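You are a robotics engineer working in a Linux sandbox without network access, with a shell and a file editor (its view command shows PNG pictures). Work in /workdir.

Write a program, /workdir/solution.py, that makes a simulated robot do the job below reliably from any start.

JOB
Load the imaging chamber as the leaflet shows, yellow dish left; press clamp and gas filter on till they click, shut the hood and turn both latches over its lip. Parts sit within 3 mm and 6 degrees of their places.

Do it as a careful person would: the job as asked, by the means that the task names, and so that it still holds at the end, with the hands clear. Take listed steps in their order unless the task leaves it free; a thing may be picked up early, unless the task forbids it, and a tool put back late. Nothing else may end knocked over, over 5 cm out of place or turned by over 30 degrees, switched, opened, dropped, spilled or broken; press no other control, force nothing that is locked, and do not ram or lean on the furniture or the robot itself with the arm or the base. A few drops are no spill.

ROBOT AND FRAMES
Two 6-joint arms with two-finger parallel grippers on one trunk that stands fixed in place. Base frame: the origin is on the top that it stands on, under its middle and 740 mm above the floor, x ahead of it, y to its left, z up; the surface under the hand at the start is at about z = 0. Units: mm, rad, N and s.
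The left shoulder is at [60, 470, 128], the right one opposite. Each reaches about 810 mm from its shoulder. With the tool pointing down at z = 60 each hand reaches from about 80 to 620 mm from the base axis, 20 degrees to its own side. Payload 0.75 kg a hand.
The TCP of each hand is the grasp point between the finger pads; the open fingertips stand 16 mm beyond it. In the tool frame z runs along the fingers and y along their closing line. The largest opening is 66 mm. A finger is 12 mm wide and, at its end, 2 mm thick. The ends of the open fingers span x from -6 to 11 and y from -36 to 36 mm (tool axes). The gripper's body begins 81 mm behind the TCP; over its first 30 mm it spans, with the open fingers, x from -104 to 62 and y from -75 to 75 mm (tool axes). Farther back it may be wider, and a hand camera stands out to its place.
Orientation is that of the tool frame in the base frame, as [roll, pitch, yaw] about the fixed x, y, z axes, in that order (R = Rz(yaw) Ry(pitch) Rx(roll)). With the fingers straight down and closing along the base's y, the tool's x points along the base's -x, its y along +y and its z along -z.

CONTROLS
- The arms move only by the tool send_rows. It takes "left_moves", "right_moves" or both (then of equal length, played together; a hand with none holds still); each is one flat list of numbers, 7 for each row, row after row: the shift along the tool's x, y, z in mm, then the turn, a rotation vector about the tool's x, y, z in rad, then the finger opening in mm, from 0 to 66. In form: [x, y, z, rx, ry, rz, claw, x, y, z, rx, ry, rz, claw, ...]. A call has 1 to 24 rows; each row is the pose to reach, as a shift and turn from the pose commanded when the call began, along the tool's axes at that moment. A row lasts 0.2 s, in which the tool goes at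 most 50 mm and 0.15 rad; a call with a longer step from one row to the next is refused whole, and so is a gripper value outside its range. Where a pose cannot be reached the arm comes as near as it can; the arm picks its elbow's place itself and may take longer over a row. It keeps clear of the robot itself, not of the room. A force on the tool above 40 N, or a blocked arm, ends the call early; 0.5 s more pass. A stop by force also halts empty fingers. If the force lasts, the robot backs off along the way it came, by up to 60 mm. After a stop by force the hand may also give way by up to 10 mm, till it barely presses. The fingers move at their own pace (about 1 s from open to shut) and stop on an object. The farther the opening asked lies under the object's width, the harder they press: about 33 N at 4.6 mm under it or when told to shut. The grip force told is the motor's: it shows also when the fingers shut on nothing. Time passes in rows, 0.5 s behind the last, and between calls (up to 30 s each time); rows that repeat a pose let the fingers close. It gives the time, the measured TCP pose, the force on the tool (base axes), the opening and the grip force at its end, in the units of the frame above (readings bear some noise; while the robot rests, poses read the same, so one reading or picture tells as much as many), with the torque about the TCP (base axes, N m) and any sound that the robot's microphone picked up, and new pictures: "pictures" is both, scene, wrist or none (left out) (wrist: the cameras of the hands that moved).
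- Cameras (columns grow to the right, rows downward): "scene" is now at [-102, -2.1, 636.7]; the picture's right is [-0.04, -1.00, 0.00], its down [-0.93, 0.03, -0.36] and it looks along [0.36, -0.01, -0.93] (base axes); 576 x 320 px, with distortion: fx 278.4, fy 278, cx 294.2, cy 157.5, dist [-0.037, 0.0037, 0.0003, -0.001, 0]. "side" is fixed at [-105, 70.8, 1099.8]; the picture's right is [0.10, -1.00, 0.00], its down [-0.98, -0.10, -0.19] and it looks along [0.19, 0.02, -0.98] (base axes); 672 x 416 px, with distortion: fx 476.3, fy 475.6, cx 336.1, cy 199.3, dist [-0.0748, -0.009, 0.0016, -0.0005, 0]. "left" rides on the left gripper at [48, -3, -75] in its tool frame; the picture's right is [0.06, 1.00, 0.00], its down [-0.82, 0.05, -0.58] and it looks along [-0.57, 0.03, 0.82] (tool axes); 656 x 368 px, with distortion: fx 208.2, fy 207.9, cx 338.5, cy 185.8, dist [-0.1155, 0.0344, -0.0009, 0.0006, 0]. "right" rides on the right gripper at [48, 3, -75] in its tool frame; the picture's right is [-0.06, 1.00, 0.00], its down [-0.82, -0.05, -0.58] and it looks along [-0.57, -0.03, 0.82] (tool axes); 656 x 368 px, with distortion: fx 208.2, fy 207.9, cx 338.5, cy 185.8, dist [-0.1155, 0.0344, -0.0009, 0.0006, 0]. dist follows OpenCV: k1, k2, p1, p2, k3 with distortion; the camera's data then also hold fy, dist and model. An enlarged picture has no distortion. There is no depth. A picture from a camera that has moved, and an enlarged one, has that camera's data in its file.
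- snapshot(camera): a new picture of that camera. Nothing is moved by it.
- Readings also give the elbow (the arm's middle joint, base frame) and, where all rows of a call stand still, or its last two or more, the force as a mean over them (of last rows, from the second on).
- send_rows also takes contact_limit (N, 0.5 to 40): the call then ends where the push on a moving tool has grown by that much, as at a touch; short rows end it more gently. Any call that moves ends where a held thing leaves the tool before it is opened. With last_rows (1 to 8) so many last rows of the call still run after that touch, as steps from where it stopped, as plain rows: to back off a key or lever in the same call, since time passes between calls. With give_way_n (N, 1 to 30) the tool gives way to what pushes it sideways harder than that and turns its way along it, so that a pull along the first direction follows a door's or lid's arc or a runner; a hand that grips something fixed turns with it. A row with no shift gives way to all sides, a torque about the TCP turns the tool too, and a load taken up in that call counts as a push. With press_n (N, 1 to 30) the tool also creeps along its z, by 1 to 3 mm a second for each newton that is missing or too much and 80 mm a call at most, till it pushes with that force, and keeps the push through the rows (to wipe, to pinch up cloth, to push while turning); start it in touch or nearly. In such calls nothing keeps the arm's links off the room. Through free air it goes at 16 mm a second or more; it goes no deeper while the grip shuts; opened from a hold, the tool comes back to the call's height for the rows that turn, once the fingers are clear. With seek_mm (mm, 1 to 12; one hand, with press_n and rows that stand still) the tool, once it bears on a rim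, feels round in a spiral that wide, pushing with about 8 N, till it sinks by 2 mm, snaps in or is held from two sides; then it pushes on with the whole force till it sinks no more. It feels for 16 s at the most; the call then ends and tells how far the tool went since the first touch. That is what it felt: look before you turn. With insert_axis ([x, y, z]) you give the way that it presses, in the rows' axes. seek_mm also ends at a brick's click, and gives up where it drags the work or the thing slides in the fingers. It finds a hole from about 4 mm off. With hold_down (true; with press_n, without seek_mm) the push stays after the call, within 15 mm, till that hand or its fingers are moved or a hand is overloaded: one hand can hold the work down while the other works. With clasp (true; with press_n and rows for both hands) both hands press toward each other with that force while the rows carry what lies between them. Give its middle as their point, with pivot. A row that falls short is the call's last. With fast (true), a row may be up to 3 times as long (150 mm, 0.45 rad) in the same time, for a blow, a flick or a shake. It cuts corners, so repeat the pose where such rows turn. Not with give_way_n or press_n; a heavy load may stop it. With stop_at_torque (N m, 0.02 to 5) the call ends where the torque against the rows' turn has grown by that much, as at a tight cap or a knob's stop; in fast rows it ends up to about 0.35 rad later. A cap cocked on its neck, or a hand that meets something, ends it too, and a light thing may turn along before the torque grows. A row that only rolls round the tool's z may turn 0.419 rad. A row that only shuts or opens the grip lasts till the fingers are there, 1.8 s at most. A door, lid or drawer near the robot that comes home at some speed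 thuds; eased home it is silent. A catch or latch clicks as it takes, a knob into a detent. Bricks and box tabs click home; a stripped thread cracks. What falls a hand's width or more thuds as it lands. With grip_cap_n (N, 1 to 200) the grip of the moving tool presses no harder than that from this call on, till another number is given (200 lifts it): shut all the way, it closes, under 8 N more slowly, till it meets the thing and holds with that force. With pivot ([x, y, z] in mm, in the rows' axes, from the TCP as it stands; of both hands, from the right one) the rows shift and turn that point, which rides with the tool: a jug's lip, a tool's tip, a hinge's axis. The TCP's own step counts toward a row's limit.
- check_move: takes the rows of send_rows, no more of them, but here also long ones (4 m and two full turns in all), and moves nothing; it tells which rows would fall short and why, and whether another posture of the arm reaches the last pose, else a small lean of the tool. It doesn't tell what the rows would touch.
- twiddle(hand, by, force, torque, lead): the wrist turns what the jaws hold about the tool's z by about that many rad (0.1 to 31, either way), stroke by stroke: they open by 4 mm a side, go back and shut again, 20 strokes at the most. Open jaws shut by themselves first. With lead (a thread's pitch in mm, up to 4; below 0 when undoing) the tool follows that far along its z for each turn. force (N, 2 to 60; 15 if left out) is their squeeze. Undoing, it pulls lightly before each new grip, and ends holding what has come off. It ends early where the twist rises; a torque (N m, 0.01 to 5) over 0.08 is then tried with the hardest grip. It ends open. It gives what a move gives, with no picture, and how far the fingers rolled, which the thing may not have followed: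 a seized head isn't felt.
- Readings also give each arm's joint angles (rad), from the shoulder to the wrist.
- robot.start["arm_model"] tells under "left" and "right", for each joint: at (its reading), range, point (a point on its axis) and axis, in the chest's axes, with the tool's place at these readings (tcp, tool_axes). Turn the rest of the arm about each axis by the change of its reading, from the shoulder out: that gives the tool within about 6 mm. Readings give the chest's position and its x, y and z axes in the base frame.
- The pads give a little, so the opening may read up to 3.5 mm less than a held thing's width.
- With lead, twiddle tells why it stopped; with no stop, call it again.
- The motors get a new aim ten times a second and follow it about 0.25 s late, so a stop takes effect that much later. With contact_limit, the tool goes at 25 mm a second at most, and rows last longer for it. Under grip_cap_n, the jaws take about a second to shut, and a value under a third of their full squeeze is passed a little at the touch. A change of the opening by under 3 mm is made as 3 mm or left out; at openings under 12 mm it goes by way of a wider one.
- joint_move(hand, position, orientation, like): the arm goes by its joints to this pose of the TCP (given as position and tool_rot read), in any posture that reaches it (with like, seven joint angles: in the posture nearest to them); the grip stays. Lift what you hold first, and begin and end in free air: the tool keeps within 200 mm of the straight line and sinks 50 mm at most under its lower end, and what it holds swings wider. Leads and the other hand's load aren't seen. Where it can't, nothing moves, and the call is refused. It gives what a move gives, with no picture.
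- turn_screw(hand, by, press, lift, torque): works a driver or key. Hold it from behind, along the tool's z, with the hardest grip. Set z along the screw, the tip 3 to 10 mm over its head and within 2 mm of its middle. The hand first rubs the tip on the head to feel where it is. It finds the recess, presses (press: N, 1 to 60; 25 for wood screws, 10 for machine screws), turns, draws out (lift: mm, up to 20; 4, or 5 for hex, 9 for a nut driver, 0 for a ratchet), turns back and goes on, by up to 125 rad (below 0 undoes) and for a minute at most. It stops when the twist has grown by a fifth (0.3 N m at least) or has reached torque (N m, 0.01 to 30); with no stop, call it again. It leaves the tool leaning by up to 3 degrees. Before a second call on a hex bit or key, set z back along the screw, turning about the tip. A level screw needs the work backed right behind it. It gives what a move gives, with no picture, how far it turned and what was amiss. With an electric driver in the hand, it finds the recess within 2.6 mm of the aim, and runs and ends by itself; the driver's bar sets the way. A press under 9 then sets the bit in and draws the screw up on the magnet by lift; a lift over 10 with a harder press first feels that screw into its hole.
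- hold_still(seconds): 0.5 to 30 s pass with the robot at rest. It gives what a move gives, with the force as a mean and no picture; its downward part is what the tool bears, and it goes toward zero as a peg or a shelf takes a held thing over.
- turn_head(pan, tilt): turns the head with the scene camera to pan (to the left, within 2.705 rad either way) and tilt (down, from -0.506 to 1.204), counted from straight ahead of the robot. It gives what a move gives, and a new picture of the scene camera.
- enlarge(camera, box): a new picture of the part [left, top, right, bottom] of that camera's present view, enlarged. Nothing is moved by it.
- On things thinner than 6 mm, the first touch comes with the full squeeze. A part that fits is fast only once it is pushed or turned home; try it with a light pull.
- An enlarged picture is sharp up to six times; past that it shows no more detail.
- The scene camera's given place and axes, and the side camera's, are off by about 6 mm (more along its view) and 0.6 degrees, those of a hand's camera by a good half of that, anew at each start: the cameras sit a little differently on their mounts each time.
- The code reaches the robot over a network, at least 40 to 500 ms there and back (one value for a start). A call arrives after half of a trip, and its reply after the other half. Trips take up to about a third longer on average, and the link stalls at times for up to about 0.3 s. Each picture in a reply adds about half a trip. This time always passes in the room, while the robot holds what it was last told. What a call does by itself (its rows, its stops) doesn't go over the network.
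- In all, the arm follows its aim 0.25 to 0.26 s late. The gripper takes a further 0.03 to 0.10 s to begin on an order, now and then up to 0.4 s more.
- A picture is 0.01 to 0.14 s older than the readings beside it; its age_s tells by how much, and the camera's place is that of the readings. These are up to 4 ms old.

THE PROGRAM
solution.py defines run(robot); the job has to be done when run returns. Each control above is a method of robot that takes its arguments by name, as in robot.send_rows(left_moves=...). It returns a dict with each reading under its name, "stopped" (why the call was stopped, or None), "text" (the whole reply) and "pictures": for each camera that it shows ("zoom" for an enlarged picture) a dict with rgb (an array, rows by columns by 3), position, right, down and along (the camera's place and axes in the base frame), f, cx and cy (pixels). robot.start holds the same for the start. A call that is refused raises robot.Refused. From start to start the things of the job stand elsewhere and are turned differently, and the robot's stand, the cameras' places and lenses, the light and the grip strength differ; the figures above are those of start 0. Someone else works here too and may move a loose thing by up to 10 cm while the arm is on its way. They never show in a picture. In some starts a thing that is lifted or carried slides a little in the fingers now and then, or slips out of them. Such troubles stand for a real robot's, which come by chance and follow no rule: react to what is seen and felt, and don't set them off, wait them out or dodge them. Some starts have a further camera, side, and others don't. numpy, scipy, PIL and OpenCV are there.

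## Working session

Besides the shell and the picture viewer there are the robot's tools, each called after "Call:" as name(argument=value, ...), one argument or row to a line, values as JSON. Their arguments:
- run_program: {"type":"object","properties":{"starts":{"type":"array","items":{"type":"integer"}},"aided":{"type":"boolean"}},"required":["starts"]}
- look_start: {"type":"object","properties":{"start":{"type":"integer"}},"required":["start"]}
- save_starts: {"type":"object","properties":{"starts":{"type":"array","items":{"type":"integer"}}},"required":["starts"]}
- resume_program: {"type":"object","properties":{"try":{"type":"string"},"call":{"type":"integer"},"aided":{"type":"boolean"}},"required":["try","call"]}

Start 0 reads:
t: 0.0
left_position: [313.7, 401.8, 300.7]
left_tool_rot: [3.137, -0.012, 3.14]
left_wrist_force: [-0.2, 0.5, -0.7]
left_wrist_torque: [0.02, 0.03, 0.02]
left_opening: 66.0
left_gripper_force: 0.0
left_joint angles: [0.264, -0.284, 0.0, 1.628, -0.002, 1.812, 0.262]
left_elbow: [33.8, 477.1, 433.0]
right_position: [288.6, 5.4, 219.4]
right_tool_rot: [-3.128, -0.009, -3.138]
right_wrist_force: [0.7, -0.4, -0.1]
right_wrist_torque: [0.03, -0.03, 0.0]
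right_opening: 66.0
right_gripper_force: 0.1
right_joint angles: [1.122, 0.833, 0.0, 0.278, 0.002, 2.047, 1.117]
right_elbow: [174.0, -233.9, 286.0]
chest position: [0.0, -0.0, 128.1]
chest axes: [[1.0, 0.0, 0.0], [0.0, 1.0, 0.0], [0.0, 0.0, 1.0]]
head pan, tilt: [-0.037, 1.201]
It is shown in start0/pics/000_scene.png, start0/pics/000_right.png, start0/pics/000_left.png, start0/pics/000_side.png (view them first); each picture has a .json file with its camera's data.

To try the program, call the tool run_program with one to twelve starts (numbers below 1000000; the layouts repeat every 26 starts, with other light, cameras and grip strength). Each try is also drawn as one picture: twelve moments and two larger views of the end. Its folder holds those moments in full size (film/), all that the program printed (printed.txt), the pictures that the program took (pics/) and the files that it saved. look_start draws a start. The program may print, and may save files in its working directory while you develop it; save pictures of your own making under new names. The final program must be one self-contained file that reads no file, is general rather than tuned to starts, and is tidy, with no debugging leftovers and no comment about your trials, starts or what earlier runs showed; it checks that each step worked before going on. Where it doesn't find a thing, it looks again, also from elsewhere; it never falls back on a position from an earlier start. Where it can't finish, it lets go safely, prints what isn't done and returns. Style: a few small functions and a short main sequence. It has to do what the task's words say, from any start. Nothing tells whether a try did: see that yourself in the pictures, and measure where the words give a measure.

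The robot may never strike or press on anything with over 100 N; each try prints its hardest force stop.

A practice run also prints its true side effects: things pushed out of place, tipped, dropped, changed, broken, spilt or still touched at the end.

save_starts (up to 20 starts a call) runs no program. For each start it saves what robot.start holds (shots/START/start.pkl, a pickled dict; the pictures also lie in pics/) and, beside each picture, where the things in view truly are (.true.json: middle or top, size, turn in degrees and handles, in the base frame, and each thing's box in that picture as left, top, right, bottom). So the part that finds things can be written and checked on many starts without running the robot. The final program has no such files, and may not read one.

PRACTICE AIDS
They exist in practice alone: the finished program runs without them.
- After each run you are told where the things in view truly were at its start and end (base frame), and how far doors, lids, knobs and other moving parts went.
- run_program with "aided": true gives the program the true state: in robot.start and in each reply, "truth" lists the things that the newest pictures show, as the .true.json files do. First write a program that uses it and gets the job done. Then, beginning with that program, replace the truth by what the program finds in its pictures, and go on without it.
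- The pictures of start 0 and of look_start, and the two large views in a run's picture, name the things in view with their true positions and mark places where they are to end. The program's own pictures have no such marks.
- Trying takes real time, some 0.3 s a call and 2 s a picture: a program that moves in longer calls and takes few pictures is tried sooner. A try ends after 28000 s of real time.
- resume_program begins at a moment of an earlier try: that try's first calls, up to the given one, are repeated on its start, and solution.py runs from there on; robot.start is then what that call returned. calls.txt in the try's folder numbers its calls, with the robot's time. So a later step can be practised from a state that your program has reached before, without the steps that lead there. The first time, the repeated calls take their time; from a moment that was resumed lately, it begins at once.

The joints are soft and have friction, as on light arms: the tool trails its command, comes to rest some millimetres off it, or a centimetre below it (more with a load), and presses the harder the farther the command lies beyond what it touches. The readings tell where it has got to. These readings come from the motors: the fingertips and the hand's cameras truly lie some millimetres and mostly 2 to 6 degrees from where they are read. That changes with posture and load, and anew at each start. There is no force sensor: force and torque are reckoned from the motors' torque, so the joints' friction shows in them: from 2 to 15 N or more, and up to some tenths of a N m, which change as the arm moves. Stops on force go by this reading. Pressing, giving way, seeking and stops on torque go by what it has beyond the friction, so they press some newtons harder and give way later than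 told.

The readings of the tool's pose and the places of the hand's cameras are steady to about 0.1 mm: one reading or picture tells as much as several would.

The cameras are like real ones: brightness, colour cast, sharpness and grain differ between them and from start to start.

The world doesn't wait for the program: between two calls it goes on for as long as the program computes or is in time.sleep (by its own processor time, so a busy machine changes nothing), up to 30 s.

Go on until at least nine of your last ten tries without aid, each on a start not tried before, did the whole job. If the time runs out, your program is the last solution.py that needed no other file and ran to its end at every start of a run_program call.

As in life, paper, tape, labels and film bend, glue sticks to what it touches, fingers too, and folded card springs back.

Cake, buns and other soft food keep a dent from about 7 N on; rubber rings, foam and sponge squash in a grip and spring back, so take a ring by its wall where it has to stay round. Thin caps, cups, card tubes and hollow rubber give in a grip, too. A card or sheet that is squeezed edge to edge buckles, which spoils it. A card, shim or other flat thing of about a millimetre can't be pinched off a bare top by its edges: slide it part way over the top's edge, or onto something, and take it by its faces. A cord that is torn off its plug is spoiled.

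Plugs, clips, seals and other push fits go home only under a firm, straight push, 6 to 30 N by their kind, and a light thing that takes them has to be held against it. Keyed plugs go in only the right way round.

```bash
cd /workdir; ls -laR . | head -50; for f in start0/pics/*.json; do echo $f; cat $f; echo; done; nproc; free -g
```

```text
.:
total 16
drwxr-xr-x  4 agent agent 4096 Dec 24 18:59 .
drwxr-xr-x 22 root  root  4096 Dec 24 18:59 ..
drwxr-xr-x  2 agent agent 4096 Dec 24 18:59 pics
drwxr-xr-x  3 agent agent 4096 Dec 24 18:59 start0

./pics:
total 8
drwxr-xr-x 2 agent agent 4096 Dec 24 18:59 .
drwxr-xr-x 4 agent agent 4096 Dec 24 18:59 ..

./start0:
total 12
drwxr-xr-x 3 agent agent 4096 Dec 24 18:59 .
drwxr-xr-x 4 agent agent 4096 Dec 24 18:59 ..
drwxr-xr-x 2 agent agent 4096 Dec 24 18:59 pics

./start0/pics:
total 1196
drwxr-xr-x 2 agent agent   4096 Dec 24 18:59 .
drwxr-xr-x 3 agent agent   4096 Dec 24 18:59 ..
-rw-r--r-- 1 agent agent    274 Jan  1  1970 000_left.json
-rw-r--r-- 1 agent agent 288017 Jan  1  1970 000_left.png
-rw-r--r-- 1 agent agent    273 Jan  1  1970 000_right.json
-rw-r--r-- 1 agent agent 274009 Jan  1  1970 000_right.png
-rw-r--r-- 1 agent agent    272 Jan  1  1970 000_scene.json
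-rw-r--r-- 1 agent agent 258934 Jan  1  1970 000_scene.png
-rw-r--r-- 1 agent agent    274 Jan  1  1970 000_side.json
-rw-r--r-- 1 agent agent 370700 Jan  1  1970 000_side.png
start0/pics/000_left.json
{"position": [266.7, 398.5, 375.9], "right": [-0.0574, 0.9984, 0.0054], "down": [0.8241, 0.0443, 0.5647], "along": [0.5635, 0.0369, -0.8252], "f": 208.2, "cx": 338.5, "cy": 185.8, "fy": 207.9, "dist": [-0.1155, 0.0344, -0.0009, 0.0006, 0], "model": "radial", "age_s": 0.108}
start0/pics/000_right.json
{"position": [241.1, 9.4, 293.7], "right": [0.0565, 0.9983, -0.015], "down": [0.8218, -0.0381, 0.5686], "along": [0.5671, -0.0444, -0.8225], "f": 208.2, "cx": 338.5, "cy": 185.8, "fy": 207.9, "dist": [-0.1155, 0.0344, -0.0009, 0.0006, 0], "model": "radial", "age_s": 0.134}
start0/pics/000_scene.json
{"position": [-102.0, -2.1, 636.7], "right": [-0.0367, -0.9993, 0.0], "down": [-0.9314, 0.0342, -0.3624], "along": [0.3621, -0.0133, -0.932], "f": 278.4, "cx": 294.2, "cy": 157.5, "fy": 278.0, "dist": [-0.037, 0.0037, 0.0003, -0.001, 0], "model": "radial", "age_s": 0.137}
start0/pics/000_side.json
{"position": [-105.0, 70.8, 1099.8], "right": [0.0971, -0.9953, 0.0], "down": [-0.977, -0.0953, -0.1907], "along": [0.1898, 0.0185, -0.9816], "f": 476.3, "cx": 336.1, "cy": 199.3, "fy": 475.6, "dist": [-0.0748, -0.009, 0.0016, -0.0005, 0], "model": "radial", "age_s": 0.118}
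2
               total        used        free      shared  buff/cache   available
Mem:               3           0           3           0           0           3
Swap:              0           0           0
```

View /workdir/start0/pics/000_scene.png

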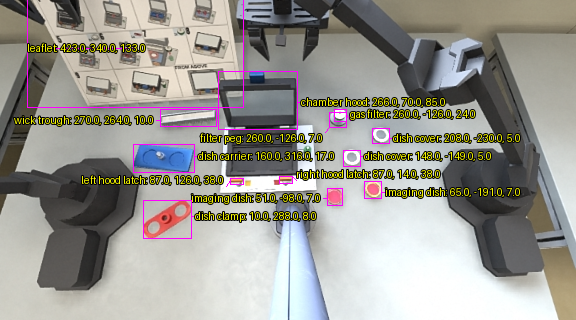

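View /workdir/start0/pics/000_right.png

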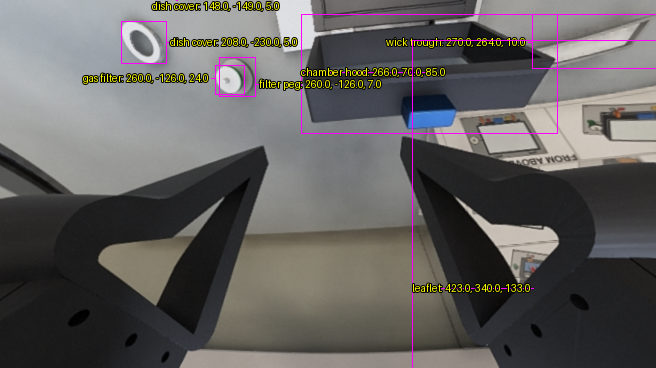

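View /workdir/start0/pics/000_left.png

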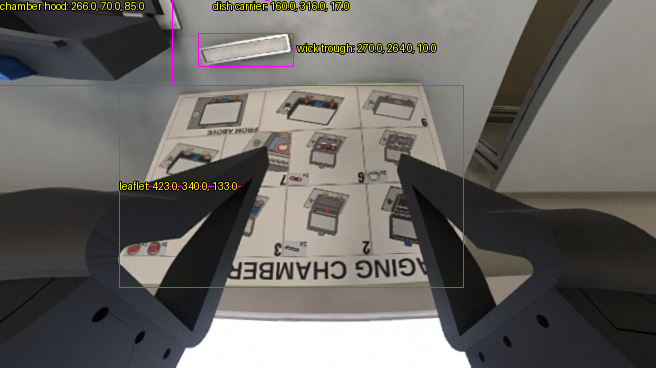

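View /workdir/start0/pics/000_side.png

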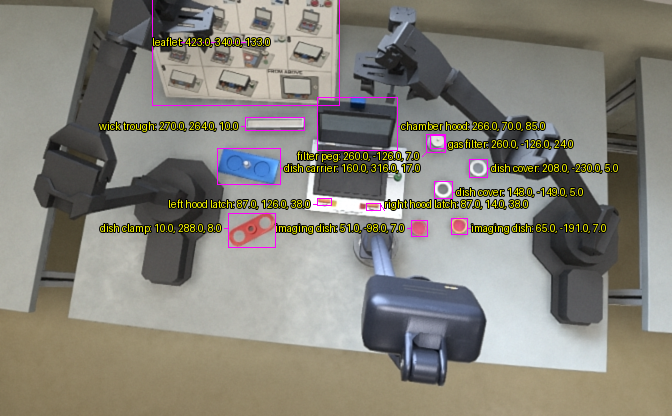

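Call:
save_starts(
  starts=[0,1,2,3,4,5,6,7,8,9,10,11,12],
)

```text
shots/0: start.pkl, pics/000_scene.true.json, pics/000_right.true.json, pics/000_left.true.json, pics/000_side.true.json
shots/1: start.pkl, pics/000_scene.true.json, pics/000_right.true.json, pics/000_left.true.json, pics/000_side.true.json
shots/2: start.pkl, pics/000_scene.true.json, pics/000_right.true.json, pics/000_left.true.json, pics/000_side.true.json
shots/3: start.pkl, pics/000_scene.true.json, pics/000_right.true.json, pics/000_left.true.json, pics/000_side.true.json
shots/4: start.pkl, pics/000_scene.true.json, pics/000_right.true.json, pics/000_left.true.json, pics/000_side.true.json
shots/5: start.pkl, pics/000_scene.true.json, pics/000_right.true.json, pics/000_left.true.json, pics/000_side.true.json
shots/6: start.pkl, pics/000_scene.true.json, pics/000_right.true.json, pics/000_left.true.json, pics/000_side.true.json
shots/7: start.pkl, pics/000_scene.true.json, pics/000_right.true.json, pics/000_left.true.json, pics/000_side.true.json
shots/8: start.pkl, pics/000_scene.true.json, pics/000_right.true.json, pics/000_left.true.json, pics/000_side.true.json
shots/9: start.pkl, pics/000_scene.true.json, pics/000_right.true.json, pics/000_left.true.json, pics/000_side.true.json
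shots/10: start.pkl, pics/000_scene.true.json, pics/000_right.true.json, pics/000_left.true.json, pics/000_side.true.json
shots/11: start.pkl, pics/000_scene.true.json, pics/000_right.true.json, pics/000_left.true.json, pics/000_side.true.json
shots/12: start.pkl, pics/000_scene.true.json, pics/000_right.true.json, pics/000_left.true.json, pics/000_side.true.json
```

```bash
cd /workdir; cat > solution.py <<'EOF'
import numpy as np, pickle
def run(robot):
    s = robot.start
    print({k:v for k,v in s.items() if k not in ('pictures',)})
    r = robot.turn_head(pan=0.6, tilt=0.75)
    print(r['text'])
    print(r.keys())
    print({k:v for k,v in r['pictures']['scene'].items() if k!='rgb'})
    r = robot.enlarge(camera='scene', box=[188,60,388,260])
    print(r['text'])
    print({k:(v if k!='rgb' else v.shape) for k,v in r['pictures']['zoom'].items()})
EOF
```

```text
(no output)
```

Call:
run_program(
  starts=[0],
  aided=true,
)

```text
start 0: the program ran to its end; ended at 2 s after 2 calls; force stops 0; side effects: none; picture: runs/002_start0/film.png
truly, at the start (base frame, mm): wick trough middle [270.0, 264.0, 10.0], turned -84.0 degrees; dish carrier middle [160.0, 316.0, 17.0], turned -97.0 degrees; imaging dish middle [65.0, -191.0, 7.0], turned -87.0 degrees; dish cover middle [148.0, -149.0, 5.0], turned -57.0 degrees; imaging dish middle [51.0, -98.0, 7.0], turned -87.0 degrees; dish cover middle [208.0, -230.0, 5.0], turned -61.0 degrees; dish clamp middle [10.0, 288.0, 8.0], turned -57.0 degrees; gas filter middle [260.0, -126.0, 24.0], turned -76.0 degrees; chamber hood middle [266.0, 70.0, 85.0], turned to 105.0 degrees (shut 0.0, open 105.0); leaflet middle [423.0, 340.0, 133.0], turned -88.0 degrees; filter peg middle [260.0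, -126.0, 7.0], turned -76.0 degrees; right hood latch middle [87.0, 14.0, 38.0], turned to 0.0 degrees (shut 90.0, open 0.0); left hood latch middle [87.0, 126.0, 38.0], turned to 0.0 degrees (shut 90.0, open 0.0)
truly, at the end (base frame, mm): wick trough middle [270.0, 264.0, 10.0], turned -84.0 degrees; dish carrier middle [160.0, 316.0, 17.0], turned -97.0 degrees; imaging dish middle [65.0, -191.0, 7.0], turned -87.0 degrees; dish cover middle [148.0, -149.0, 5.0], turned -57.0 degrees; imaging dish middle [51.0, -98.0, 7.0], turned -87.0 degrees; dish cover middle [208.0, -230.0, 5.0], turned -61.0 degrees; dish clamp middle [10.0, 288.0, 8.0], turned -57.0 degrees; gas filter middle [260.0, -126.0, 24.0], turned -76.0 degrees; chamber hood middle [266.0, 70.0, 85.0], turned to 105.0 degrees (shut 0.0, open 105.0); leaflet middle [423.0, 340.0, 133.0], turned -88.0 degrees; filter peg middle [260.0, -126.0, 7.0], turned -76.0 degrees; right hood latch middle [87.0, 14.0, 38.0], turned to 0.0 degrees (shut 90.0, open 0.0); left hood latch middle [87.0, 126.0, 38.0], turned to 0.0 degrees (shut 90.0, open 0.0)
truly, parts that move: chamber hood turns from 0 (shut) to 105 (open) degrees: 105 at the start, 105 to 105 on the way, 105 at the end; right hood latch turns from 90 (shut) to 0 (open) degrees: 0 at the start, 0 to 0 on the way, 0 at the end; left hood latch turns from 90 (shut) to 0 (open) degrees: 0 at the start, 0 to 0 on the way, 0 at the end
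[1.12225, 0.83322, 0.0, 0.27716, 0.00157, 2.04797, 1.11788], 'range': [[-3.05433, 3.05433], [-1.81514, 1.22173], [0.0, 0.0], [0.03491, 3.10669], [-3.05433, 3.05433], [-1.8326, 2.19911], [-3.05433, 3.05433]], 'point': [[60.0, -470.0, -48.0], [60.0, -470.0, 0.0], [60.0, -470.0, 0.0], [173.7, -233.9, 157.7], [251.4, -72.4, 246.6], [290.2, 8.3, 291.0], [289.3, 6.8, 186.3]], 'axis': [[0.0, 0.0, 1.0], [-0.9011, 0.4337, 0.0], [0.0, 0.0, 0.0], [-0.9011, 0.4337, 0.0], [0.3885, 0.8072, 0.4443], [-0.9014, 0.433, 0.0015], [-0.0086, -0.0146, -0.9999]], 'slides': [False, False, False, False, False, False, False], 'tcp': [288.6, 5.4, 91.3], 'tool_axes': [[-1.0, -0.0043, 0.0079], [-0.0044, 0.9999, -0.0145], [-0.0078, -0.0146, -0.9999]]}}}
t: 1.6
left_position: [313.7, 401.9, 300.8]
left_tool_rot: [3.137, -0.012, 3.14]
left_wrist_force: [-1.4, -0.5, -2.3]
left_wrist_torque: [0.06, -0.22, 0.01]
left_opening: 66.0
left_gripper_force: 0.1
left_joint angles: [0.264, -0.284, 0.0, 1.628, -0.002, 1.812, 0.262]
left_elbow: [33.8, 477.1, 433.0]
right_position: [288.4, 4.8, 222.8]
right_tool_rot: [-3.131, -0.005, -3.138]
right_wrist_force: [-3.1, -6.3, -1.2]
right_wrist_torque: [0.24, -0.08, 0.0]
right_opening: 66.0
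right_gripper_force: 0.1
right_joint angles: [1.122, 0.843, 0.0, 0.244, 0.002, 2.066, 1.119]
right_elbow: [174.2, -232.0, 283.1]
chest position: [0.0, -0.0, 128.1]
chest axes: [[1.0, 0.0, 0.0], [0.0, 1.0, 0.0], [0.0, 0.0, 1.0]]
head pan, tilt: [0.6, 0.75]
dict_keys(['stopped', 'text', 't', 'left_position', 'left_tool_rot', 'left_wrist_force', 'left_wrist_torque', 'left_opening', 'left_gripper_force', 'left_joint angles', 'left_elbow', 'right_position', 'right_tool_rot', 'right_wrist_force', 'right_wrist_torque', 'right_opening', 'right_gripper_force', 'right_joint angles', 'right_elbow', 'chest position', 'chest axes', 'head pan, tilt', 'truth', 'pictures'])
{'position': array([-88.1,  49.3, 669.8]), 'right': array([ 0.5651, -0.825 ,  0.    ]), 'down': array([-0.5631, -0.3857, -0.7309]), 'along': array([ 0.603 ,  0.413 , -0.6825]), 'f': 278.4, 'cx': 294.2, 'cy': 157.5, 'fy': 278.0, 'dist': array([-0.037 ,  0.0037,  0.0003, -0.001 ,  0.    ]), 'model': 'radial', 'age_s': 0.125}
1.58 times; it has an f, cx and cy of its own
{'position': array([-88.1,  49.3, 669.8]), 'right': array([ 0.5652, -0.825 ,  0.    ]), 'down': array([-0.563 , -0.3857, -0.731 ]), 'along': array([ 0.603 ,  0.4131, -0.6824]), 'f': 440.6, 'cx': 297.7, 'cy': 156.0, 'age_s': 0.125, 'rgb': (320, 576, 3)}
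```

```bash
cd /workdir; ls -R runs | head -60; cat runs/002_start0/printed.txt | cut -c1-6000 | head -5; cat runs/002_start0/calls.txt; cat shots/0/pics/000_scene.true.json; ls shots/0/pics; python3 -c "import cv2, scipy, numpy, sys; print(cv2.__version__, scipy.__version__, numpy.__version__, sys.version)"; pip list 2>/dev/null
```

```text
runs:
002_start0

runs/002_start0:
calls.txt
film
film.png
pics
printed.txt
solution.py

runs/002_start0/film:
00_0s.png
01_0s.png
02_0s.png
03_2s.png
04_2s.png
05_2s.png
06_2s.png
07_2s.png
08_2s.png
09_2s.png
10_2s.png
11_2s.png

runs/002_start0/pics:
000_left.json
000_left.png
000_right.json
000_right.png
000_scene.json
000_scene.png
000_side.json
000_side.png
001_scene.json
001_scene.png
002_zoom.json
002_zoom.png
{'stopped': None, 'text': 't: 0.0\nleft_position: [313.7, 401.8, 300.7]\nleft_tool_rot: [3.137, -0.012, 3.14]\nleft_wrist_force: [-0.2, 0.5, -0.7]\nleft_wrist_torque: [0.02, 0.03, 0.02]\nleft_opening: 66.0\nleft_gripper_force: 0.0\nleft_joint angles: [0.264, -0.284, 0.0, 1.628, -0.002, 1.812, 0.262]\nleft_elbow: [33.8, 477.1, 433.0]\nright_position: [288.6, 5.4, 219.4]\nright_tool_rot: [-3.128, -0.009, -3.138]\nright_wrist_force: [0.7, -0.4, -0.1]\nright_wrist_torque: [0.03, -0.03, 0.0]\nright_opening: 66.0\nright_gripper_force: 0.1\nright_joint angles: [1.122, 0.833, 0.0, 0.278, 0.002, 2.047, 1.117]\nright_elbow: [174.0, -233.9, 286.0]\nchest position: [0.0, -0.0, 128.1]\nchest axes: [[1.0, 0.0, 0.0], [0.0, 1.0, 0.0], [0.0, 0.0, 1.0]]\nhead pan, tilt: [-0.037, 1.201]', 't': 0.0, 'left_position': [313.7, 401.8, 300.7], 'left_tool_rot': [3.137, -0.012, 3.14], 'left_wrist_force': [-0.2, 0.5, -0.7], 'left_wrist_torque': [0.02, 0.03, 0.02], 'left_opening': 66.0, 'left_gripper_force': 0.0, 'left_joint angles': [0.264, -0.284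, 0.0, 1.628, -0.002, 1.812, 0.262], 'left_elbow': [33.8, 477.1, 433.0], 'right_position': [288.6, 5.4, 219.4], 'right_tool_rot': [-3.128, -0.009, -3.138], 'right_wrist_force': [0.7, -0.4, -0.1], 'right_wrist_torque': [0.03, -0.03, 0.0], 'right_opening': 66.0, 'right_gripper_force': 0.1, 'right_joint angles': [1.122, 0.833, 0.0, 0.278, 0.002, 2.047, 1.117], 'right_elbow': [174.0, -233.9, 286.0], 'chest position': [0.0, -0.0, 128.1], 'chest axes': [[1.0, 0.0, 0.0], [0.0, 1.0, 0.0], [0.0, 0.0, 1.0]], 'head pan, tilt': [-0.037, 1.201], 'truth': [{'name': 'wick trough', 'centre': [270.0, 264.0, 10.0], 'size': [140.0, 24.0, 19.0], 'yaw': -84.0, 'tilt': 0, 'foot_top_z': [0.0, 19.0]}, {'name': 'dish carrier', 'centre': [160.0, 316.0, 17.0], 'size': [140.0, 60.0, 34.0], 'yaw': -97.0, 'tilt': 0, 'foot_top_z': [0.0, 34.0]}, {'name': 'imaging dish', 'centre': [65.0, -191.0, 7.0], 'size': [35.0, 35.0, 14.0], 'yaw': -87.0, 'tilt': 0, 'foot_top_z': [0.0, 14.0]}, {'name': 'dish cover', 'centre': [148.0, -149.0, 5.0], 'size': [41.0, 41.0, 10.0], 'yaw': -57.0, 'tilt': 0, 'foot_top_z': [0.0, 10.0]}, {'name': 'imaging dish', 'centre': [51.0, -98.0, 7.0], 'size': [35.0, 35.0, 14.0], 'yaw': -87.0, 'tilt': 0, 'foot_top_z': [0.0, 14.0]}, {'name': 'dish cover', 'centre': [208.0, -230.0, 5.0], 'size': [41.0, 41.0, 10.0], 'yaw': -61.0, 'tilt': 0, 'foot_top_z': [0.0, 10.0]}, {'name': 'dish clamp', 'centre': [10.0, 288.0, 8.0], 'size': [114.0, 44.0, 16.0], 'yaw': -57.0, 'tilt': 0, 'foot_top_z': [0.0, 17.0]}, {'name': 'gas filter', 'centre': [260.0, -126.0, 24.0], 'size': [30.0, 30.0, 32.0], 'yaw': -76.0, 'tilt': 0, 'foot_top_z': [8.0, 40.0]}, {'name': 'chamber hood', 'centre': [266.0, 70.0, 85.0], 'handles': [[287.0, 70.0, 148.0]], 'moves': 'turns', 'axis': [0.0, 1.0, 0.0], 'pivot': [228.0, 70.0, 24.0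], 'now': 105.0, 'shut_open': [0.0, 105.0]}, {'name': 'leaflet', 'centre': [423.0, 340.0, 133.0], 'size': [420.0, 193.0, 265.0], 'yaw': -88.0, 'tilt': 0, 'foot_top_z': [0.0, 265.0]}, {'name': 'filter peg', 'centre': [260.0, -126.0, 7.0], 'size': [43.0, 43.0, 14.0], 'yaw': -76.0, 'tilt': 0, 'foot_top_z': [0.0, 14.0]}, {'name': 'right hood latch', 'centre': [87.0, 14.0, 38.0], 'handles': [[87.0, 15.0, 42.0]], 'moves': 'turns', 'axis': [0.0, 0.0, 1.0], 'pivot': [87.0, 15.0, 29.0], 'now': 0.0, 'shut_open': [90.0, 0.0]}, {'name': 'left hood latch', 'centre': [87.0, 126.0, 38.0], 'handles': [[87.0, 125.0, 42.0]], 'moves': 'turns', 'axis': [0.0, 0.0, -1.0], 'pivot': [87.0, 125.0, 29.0], 'now': 0.0, 'shut_open': [90.0, 0.0]}], 'arm_model': {'left': {'at': [0.26389, -0.28449, 0.0, 1.62769, -0.00122, 1.812, 0.2618], 'range': [[-3.05433, 3.05433], [-1.81514, 1.22173], [0.0, 0.0], [0.03491, 3.10669], [-3.05433, 3.05433], [-1.8326, 2.19911], [-3.05433, 3.05433]], 'point': [[60.0, 470.0, -48.0], [60.0, 470.0, 0.0], [60.0, 470.0, 0.0], [33.9, 477.0, 304.7], [222.0, 426.2, 349.8], [316.1, 400.8, 372.4], [314.7, 401.3, 267.6]], 'axis': [[0.0, 0.0, -1.0], [0.2608, 0.9654, 0.0], [0.0, 0.0, 0.0], [0.2608, 0.9654, 0.0], [-0.9405, 0.2541, -0.2256], [0.2606, 0.9655, 0.0011], [0.0128, -0.0046, 0.9999]], 'slides': [False, False, False, False, False, False, False], 'tcp': [313.6, 401.7, 172.6], 'tool_axes': [[-0.9999, 0.001, 0.012], [0.0011, 1.0, 0.0046], [-0.012, 0.0046, -0.9999]]}, 'right': {'at': [1.12225, 0.83322, 0.0, 0.27716, 0.00157, 2.04797, 1.11788], 'range': [[-3.05433, 3.05433], [-1.81514, 1.22173], [0.0, 0.0], [0.03491, 3.10669], [-3.05433, 3.05433], [-1.8326, 2.19911], [-3.05433, 3.05433]], 'point': [[60.0, -470.0, -48.0], [60.0, -470.0, 0.0], [60.0, -470.0, 0.0], [173.7, -233.9, 157.7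], [251.4, -72.4, 246.6], [290.2, 8.3, 291.0], [289.3, 6.8, 186.3]], 'axis': [[0.0, 0.0, 1.0], [-0.9011, 0.4337, 0.0], [0.0, 0.0, 0.0], [-0.9011, 0.4337, 0.0], [0.3885, 0.8072, 0.4443], [-0.9014, 0.433, 0.0015], [-0.0086, -0.0146, -0.9999]], 'slides': [False, False, False, False, False, False, False], 'tcp': [288.6, 5.4, 91.3], 'tool_axes': [[-1.0, -0.0043, 0.0079], [-0.0044, 0.9999, -0.0145], [-0.0078, -0.0146, -0.9999]]}}}
t: 1.6
left_position: [313.7, 401.9, 300.8]
left_tool_rot: [3.137, -0.012, 3.14]
left_wrist_force: [-1.4, -0.5, -2.3]
1 1.6 s turn_head
2 1.9 s enlarge
{"time_s": 0.0, "things": [{"name": "wick trough", "centre": [270.0, 264.0, 10.0], "size": [140.0, 24.0, 19.0], "yaw": -84.0, "tilt": 0, "foot_top_z": [0.0, 19.0], "box": [160, 109, 216, 126]}, {"name": "dish carrier", "centre": [160.0, 316.0, 17.0], "size": [140.0, 60.0, 34.0], "yaw": -97.0, "tilt": 0, "foot_top_z": [0.0, 34.0], "box": [133, 144, 194, 172]}, {"name": "imaging dish", "centre": [65.0, -191.0, 7.0], "size": [35.0, 35.0, 14.0], "yaw": -87.0, "tilt": 0, "foot_top_z": [0.0, 14.0], "box": [364, 181, 381, 198]}, {"name": "dish cover", "centre": [148.0, -149.0, 5.0], "size": [41.0, 41.0, 10.0], "yaw": -57.0, "tilt": 0, "foot_top_z": [0.0, 10.0], "box": [343, 150, 360, 166]}, {"name": "imaging dish", "centre": [51.0, -98.0, 7.0], "size": [35.0, 35.0, 14.0], "yaw": -87.0, "tilt": 0, "foot_top_z": [0.0, 14.0], "box": [327, 188, 342, 205]}, {"name": "dish cover", "centre": [208.0, -230.0, 5.0], "size": [41.0, 41.0, 10.0], "yaw": -61.0, "tilt": 0, "foot_top_z": [0.0, 10.0], "box": [372, 128, 389, 143]}, {"name": "dish clamp", "centre": [10.0, 288.0, 8.0], "size": [114.0, 44.0, 16.0], "yaw": -57.0, "tilt": 0, "foot_top_z": [0.0, 17.0], "box": [143, 200, 191, 238]}, {"name": "gas filter", "centre":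 [260.0, -126.0, 24.0], "size": [30.0, 30.0, 32.0], "yaw": -76.0, "tilt": 0, "foot_top_z": [8.0, 40.0], "box": [334, 109, 346, 121]}, {"name": "chamber hood", "centre": [266.0, 70.0, 85.0], "handles": [[287.0, 70.0, 148.0]], "moves": "turns", "axis": [0.0, 1.0, 0.0], "pivot": [228.0, 70.0, 24.0], "now": 105.0, "shut_open": [0.0, 105.0], "box": [218, 71, 297, 129]}, {"name": "leaflet", "centre": [423.0, 340.0, 133.0], "size": [420.0, 193.0, 265.0], "yaw": -88.0, "tilt": 0, "foot_top_z": [0.0, 265.0], "box": [27, -11, 243, 107]}, {"name": "filter peg", "centre": [260.0, -126.0, 7.0], "size": [43.0, 43.0, 14.0], "yaw": -76.0, "tilt": 0, "foot_top_z": [0.0, 14.0], "box": [329, 112, 346, 127]}, {"name": "right hood latch", "centre": [87.0, 14.0, 38.0], "handles": [[87.0, 15.0, 42.0]], "moves": "turns", "axis": [0.0, 0.0, 1.0], "pivot": [87.0, 15.0, 29.0], "now": 0.0, "shut_open": [90.0, 0.0], "box": [279, 176, 292, 183]}, {"name": "left hood latch", "centre": [87.0, 126.0, 38.0], "handles": [[87.0, 125.0, 42.0]], "moves": "turns", "axis": [0.0, 0.0, -1.0], "pivot": [87.0, 125.0, 29.0], "now": 0.0, "shut_open": [90.0, 0.0], "box": [230, 178, 243, 184]}]}000_left.json
000_left.png
000_left.true.json
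000_right.json
000_right.png
000_right.true.json
000_scene.json
000_scene.png
000_scene.true.json
000_side.json
000_side.png
000_side.true.json
4.12.0 1.16.1 2.3.5 3.13.15 (main, Aug  5 2026, 12:25:43) [GCC 15.3.0]
```

View /workdir/runs/002_start0/film.png

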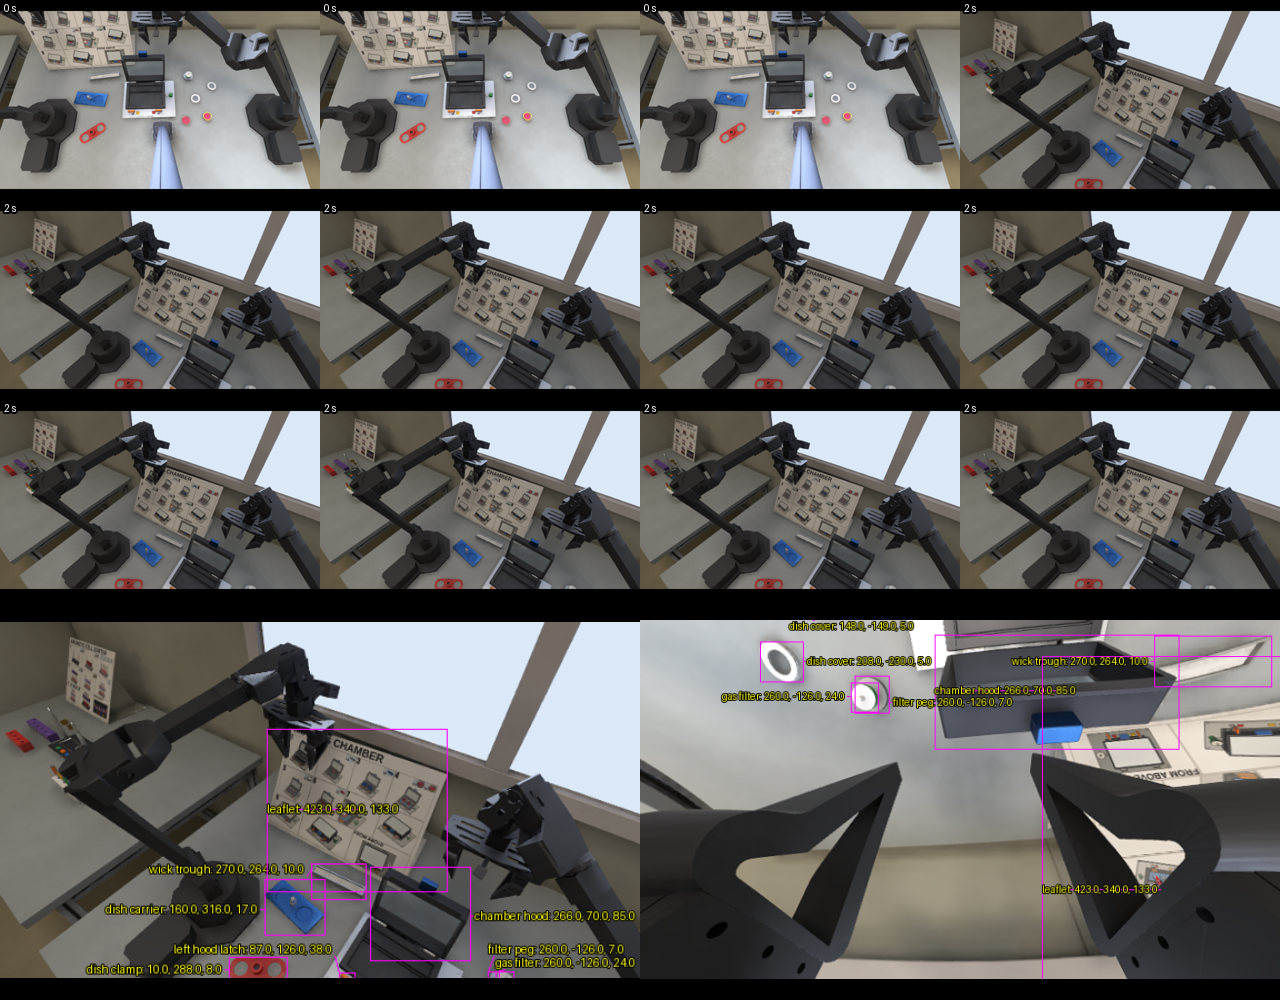

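```bash
cd /workdir; cat > lay.py <<'EOF'
import json,glob,pickle,numpy as np,cv2,sys
ims=[]
for s in range(13):
    st=pickle.load(open(f'shots/{s}/start.pkl','rb'))
    th={}
    T=json.load(open(f'shots/{s}/pics/000_scene.true.json'))['things']
    print('start',s, st['left_position'], st['right_position'], st['head pan, tilt'], list(st['pictures']), st['pictures']['scene']['position'], st['chest position'], st['arm_model']['left']['point'][1])
    print('   ', '; '.join(f"{t['name'].split()[-1]} {[int(v) for v in t['centre']]} {t.get('yaw',t.get('axis'))}" for t in T))
    ims.append(st['pictures']['scene']['rgb'])
    print('   ',{k:(v['rgb'].shape, v['f']) for k,v in st['pictures'].items()})
ims=ims[:12]
g=np.vstack([np.hstack(ims[i:i+3]) for i in range(0,12,3)])
cv2.imwrite('pics/lay.png',g[:,:,::-1])
EOF
python3 lay.py
```

```text
start 0 [313.7, 401.8, 300.7] [288.6, 5.4, 219.4] [-0.037, 1.201] ['scene', 'right', 'left', 'side'] [-102.    -2.1  636.7] [0.0, -0.0, 128.1] [60.0, 470.0, 0.0]
    trough [270, 264, 10] -84.0; carrier [160, 316, 17] -97.0; dish [65, -191, 7] -87.0; cover [148, -149, 5] -57.0; dish [51, -98, 7] -87.0; cover [208, -230, 5] -61.0; clamp [10, 288, 8] -57.0; filter [260, -126, 24] -76.0; hood [266, 70, 85] [0.0, 1.0, 0.0]; leaflet [423, 340, 133] -88.0; peg [260, -126, 7] -76.0; latch [87, 14, 38] [0.0, 0.0, 1.0]; latch [87, 126, 38] [0.0, 0.0, -1.0]
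    {'scene': ((320, 576, 3), 278.4), 'right': ((368, 656, 3), 208.2), 'left': ((368, 656, 3), 208.2), 'side': ((416, 672, 3), 476.3)}
start 1 [353.0, 222.7, 221.7] [280.8, -67.2, 260.4] [0.131, 1.124] ['scene', 'right', 'left', 'side'] [-96.5   8.3 641.4] [-0.1, 0.1, 128.0] [60.0, 470.0, 0.0]
    trough [253, 232, 10] -86.0; carrier [171, 263, 17] -93.0; dish [99, -271, 7] -90.0; cover [76, -176, 5] -74.0; dish [12, -108, 7] -80.0; cover [173, -203, 5] -128.0; clamp [90, 270, 8] -87.0; filter [309, -230, 24] -101.0; hood [266, 20, 85] [0.0, 1.0, 0.0]; leaflet [393, 366, 133] -87.0; latch [87, -36, 38] [0.0, 0.0, 1.0]; peg [309, -230, 7] -101.0; latch [87, 76, 38] [0.0, 0.0, -1.0]
    {'scene': ((320, 576, 3), 285.1), 'right': ((368, 656, 3), 208.2), 'left': ((368, 656, 3), 208.2), 'side': ((416, 672, 3), 539.6)}
start 2 [313.5, 394.8, 345.8] [395.4, -469.0, 203.3] [0.213, 1.201] ['scene', 'right', 'left', 'side'] [-103.3   12.2  636.7] [0.0, -0.1, 128.1] [60.0, 470.0, 0.0]
    trough [260, 280, 10] -92.0; carrier [155, 281, 17] -107.0; dish [8, -217, 7] -100.0; cover [158, -110, 5] -101.0; dish [9, -129, 7] -115.0; cover [212, -211, 5] -102.0; clamp [11, 239, 8] -70.0; filter [306, -193, 24] -81.0; leaflet [394, 328, 133] -90.0; peg [306, -193, 7] -81.0; hood [266, 70, 85] [0.0, 1.0, 0.0]
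    {'scene': ((320, 576, 3), 218.0), 'right': ((368, 656, 3), 208.2), 'left': ((368, 656, 3), 208.2), 'side': ((416, 672, 3), 395.5)}
start 3 [312.0, 166.4, 289.2] [280.7, -66.1, 268.4] [0.098, 1.185] ['scene', 'right', 'left', 'side'] [-101.     5.9  637.6] [0.0, 0.1, 128.0] [60.0, 470.0, 0.0]
    trough [265, 300, 10] -97.0; carrier [182, 221, 17] -89.0; dish [36, -205, 7] -103.0; cover [188, -158, 5] -61.0; dish [144, -238, 7] -88.0; cover [241, -289, 5] -81.0; clamp [15, 191, 8] -75.0; filter [341, -243, 24] -113.0; hood [316, 20, 85] [0.0, 1.0, 0.0]; latch [137, -36, 38] [0.0, 0.0, 1.0]; leaflet [455, 329, 133] -98.0; latch [137, 76, 38] [0.0, 0.0, -1.0]; peg [341, -243, 7] -113.0
    {'scene': ((320, 576, 3), 253.5), 'right': ((368, 656, 3), 208.2), 'left': ((368, 656, 3), 208.2), 'side': ((416, 672, 3), 443.8)}
start 4 [312.4, 278.4, 298.9] [289.6, -1.2, 222.9] [0.431, 1.201] ['scene', 'right', 'left', 'side'] [-107.3   24.3  636.7] [-0.0, -0.0, 127.9] [60.0, 470.0, 0.0]
    trough [240, 294, 10] -81.0; carrier [141, 305, 17] -81.0; dish [36, -251, 7] -88.0; cover [136, -123, 5] -83.0; dish [53, -165, 7] -64.0; cover [232, -248, 5] -62.0; clamp [16, 290, 8] -94.0; filter [297, -145, 24] -105.0; hood [266, 70, 85] [0.0, 1.0, 0.0]; leaflet [394, 403, 133] -91.0; peg [297, -145, 7] -105.0; latch [87, 14, 38] [0.0, 0.0, 1.0]; latch [87, 126, 38] [0.0, 0.0, -1.0]
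    {'scene': ((320, 576, 3), 263.8), 'right': ((368, 656, 3), 208.2), 'left': ((368, 656, 3), 208.2), 'side': ((416, 672, 3), 494.2)}
start 5 [325.7, 134.5, 221.5] [311.5, -165.1, 221.6] [0.195, 1.072] ['scene', 'right', 'left', 'side'] [-93.4  13.2 644.8] [0.2, 0.0, 127.8] [60.0, 470.0, 0.0]
    trough [320, 253, 10] -70.0; carrier [203, 255, 17] -103.0; dish [5, -228, 7] -60.0; cover [176, -170, 5] -121.0; dish [24, -157, 7] -109.0; cover [276, -218, 5] -80.0; clamp [8, 130, 8] -97.0; filter [404, -208, 24] -106.0; hood [316, 20, 85] [0.0, 1.0, 0.0]; peg [404, -208, 7] -106.0; latch [137, 76, 38] [0.0, 0.0, -1.0]; latch [137, -36, 38] [0.0, 0.0, 1.0]; leaflet [487, 376, 133] -92.0
    {'scene': ((320, 576, 3), 246.0), 'right': ((368, 656, 3), 208.2), 'left': ((368, 656, 3), 208.2), 'side': ((416, 672, 3), 481.4)}
start 6 [308.0, 334.1, 311.3] [395.6, -470.1, 203.5] [-0.136, 1.201] ['scene', 'right', 'left', 'side'] [-102.5   -7.9  636.7] [-0.1, 0.1, 127.9] [60.0, 470.0, 0.0]
    trough [261, 282, 10] -90.0; carrier [144, 277, 17] -82.0; dish [53, -254, 7] -99.0; cover [218, -136, 5] -72.0; dish [92, -104, 7] -107.0; cover [225, -219, 5] -91.0; clamp [25, 293, 8] -59.0; filter [307, -167, 24] -61.0; leaflet [401, 338, 133] -92.0; hood [266, 70, 85] [0.0, 1.0, 0.0]; peg [307, -167, 7] -61.0; latch [87, 126, 38] [0.0, 0.0, -1.0]
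    {'scene': ((320, 576, 3), 211.8), 'right': ((368, 656, 3), 208.2), 'left': ((368, 656, 3), 208.2), 'side': ((416, 672, 3), 376.3)}
start 7 [338.2, 245.4, 254.8] [344.9, -73.3, 220.2] [0.22, 1.105] ['scene', 'right', 'left', 'side'] [-96.2  14.3 642.6] [-0.0, -0.3, 128.1] [60.0, 470.0, 0.0]
    trough [313, 283, 10] -87.0; carrier [202, 242, 17] -71.0; dish [98, -301, 7] -85.0; cover [279, -223, 5] -99.0; dish [68, -100, 7] -91.0; cover [234, -299, 5] -92.0; clamp [43, 227, 8] -83.0; filter [369, -166, 24] -96.0; hood [316, 20, 85] [0.0, 1.0, 0.0]; leaflet [453, 349, 133] -93.0; peg [369, -166, 7] -96.0; latch [137, -36, 38] [0.0, 0.0, 1.0]; latch [137, 76, 38] [0.0, 0.0, -1.0]
    {'scene': ((320, 576, 3), 233.4), 'right': ((368, 656, 3), 208.2), 'left': ((368, 656, 3), 208.2), 'side': ((416, 672, 3), 500.9)}
start 8 [314.5, 160.7, 247.6] [336.4, -104.7, 220.9] [0.236, 1.175] ['scene', 'right', 'left', 'side'] [-101.5   14.   638.2] [-0.1, 0.0, 128.1] [60.0, 470.0, 0.0]
    trough [274, 217, 10] -91.0; carrier [205, 242, 17] -87.0; dish [27, -271, 7] -120.0; cover [214, -161, 5] -75.0; dish [72, -164, 7] -68.0; cover [310, -177, 5] -70.0; clamp [56, 256, 8] -75.0; filter [381, -177, 24] -59.0; hood [316, 20, 85] [0.0, 1.0, 0.0]; peg [381, -177, 7] -59.0; latch [137, 76, 38] [0.0, 0.0, -1.0]; latch [137, -36, 38] [0.0, 0.0, 1.0]; leaflet [452, 387, 133] -101.0
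    {'scene': ((320, 576, 3), 268.4), 'right': ((368, 656, 3), 208.2), 'left': ((368, 656, 3), 208.2), 'side': ((416, 672, 3), 351.7)}
start 9 [280.3, 411.0, 298.3] [395.3, -468.9, 203.2] [0.033, 1.162] ['scene', 'right', 'left', 'side'] [-99.1   2.1 638.9] [-0.1, -0.0, 128.1] [60.0, 470.0, 0.0]
    trough [237, 330, 10] -79.0; carrier [150, 306, 17] -97.0; dish [-3, -167, 7] -80.0; cover [157, -150, 5] -90.0; dish [92, -132, 7] -114.0; cover [22, -90, 5] -73.0; clamp [7, 206, 8] -76.0; filter [280, -200, 24] -107.0; leaflet [402, 367, 133] -92.0; peg [280, -200, 7] -107.0; hood [266, 70, 85] [0.0, 1.0, 0.0]; latch [87, 126, 38] [0.0, 0.0, -1.0]
    {'scene': ((320, 576, 3), 278.4), 'right': ((368, 656, 3), 208.2), 'left': ((368, 656, 3), 208.2), 'side': ((416, 672, 3), 414.9)}
start 10 [355.2, 218.5, 221.7] [341.8, -86.1, 220.3] [0.002, 1.201] ['scene', 'right', 'left', 'side'] [-1.020e+02  2.000e-01  6.367e+02] [0.0, 0.0, 127.8] [60.0, 470.0, 0.0]
    trough [304, 240, 10] -83.0; carrier [212, 256, 17] -82.0; dish [62, -135, 7] -58.0; cover [177, -154, 5] -103.0; dish [91, -213, 7] -108.0; cover [114, -298, 5] -62.0; clamp [89, 213, 8] -105.0; filter [302, -259, 24] -90.0; hood [316, 20, 85] [0.0, 1.0, 0.0]; leaflet [443, 404, 133] -89.0; peg [302, -259, 7] -90.0; latch [137, -36, 38] [0.0, 0.0, 1.0]; latch [137, 76, 38] [0.0, 0.0, -1.0]
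    {'scene': ((320, 576, 3), 273.1), 'right': ((368, 656, 3), 208.2), 'left': ((368, 656, 3), 208.2), 'side': ((416, 672, 3), 532.4)}
start 11 [341.3, 88.4, 241.7] [318.1, -152.9, 221.7] [0.374, 1.192] ['scene', 'right', 'left', 'side'] [-105.3   21.4  637.1] [-0.1, 0.1, 128.2] [60.0, 470.0, 0.0]
    trough [414, 108, 10] -83.0; carrier [205, 227, 17] -81.0; dish [110, -260, 7] -69.0; cover [249, -188, 5] -95.0; dish [118, -179, 7] -98.0; cover [329, -277, 5] -89.0; clamp [8, 235, 8] -100.0; filter [341, -181, 24] -58.0; hood [316, 20, 85] [0.0, 1.0, 0.0]; peg [341, -181, 7] -58.0; latch [137, -36, 38] [0.0, 0.0, 1.0]; latch [137, 76, 38] [0.0, 0.0, -1.0]; leaflet [435, 407, 133] -90.0
    {'scene': ((320, 576, 3), 258.7), 'right': ((368, 656, 3), 208.2), 'left': ((368, 656, 3), 208.2), 'side': ((416, 672, 3), 473.5)}
start 12 [333.8, 113.5, 247.7] [383.6, -234.2, 221.4] [0.077, 1.1] ['scene', 'right', 'left', 'side'] [-94.4   5.1 642.9] [-0.1, 0.1, 128.1] [60.0, 470.0, 0.0]
    trough [327, 219, 10] -92.0; carrier [192, 222, 17] -81.0; dish [150, -290, 7] -91.0; cover [70, -71, 5] -71.0; dish [48, -184, 7] -87.0; cover [229, -291, 5] -109.0; clamp [65, 202, 8] -73.0; filter [358, -155, 24] -88.0; hood [316, 20, 85] [0.0, 1.0, 0.0]; peg [358, -155, 7] -88.0; latch [137, 76, 38] [0.0, 0.0, -1.0]; latch [137, -36, 38] [0.0, 0.0, 1.0]; leaflet [464, 382, 133] -93.0
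    {'scene': ((320, 576, 3), 226.6), 'right': ((368, 656, 3), 208.2), 'left': ((368, 656, 3), 208.2), 'side': ((416, 672, 3), 539.6)}
```

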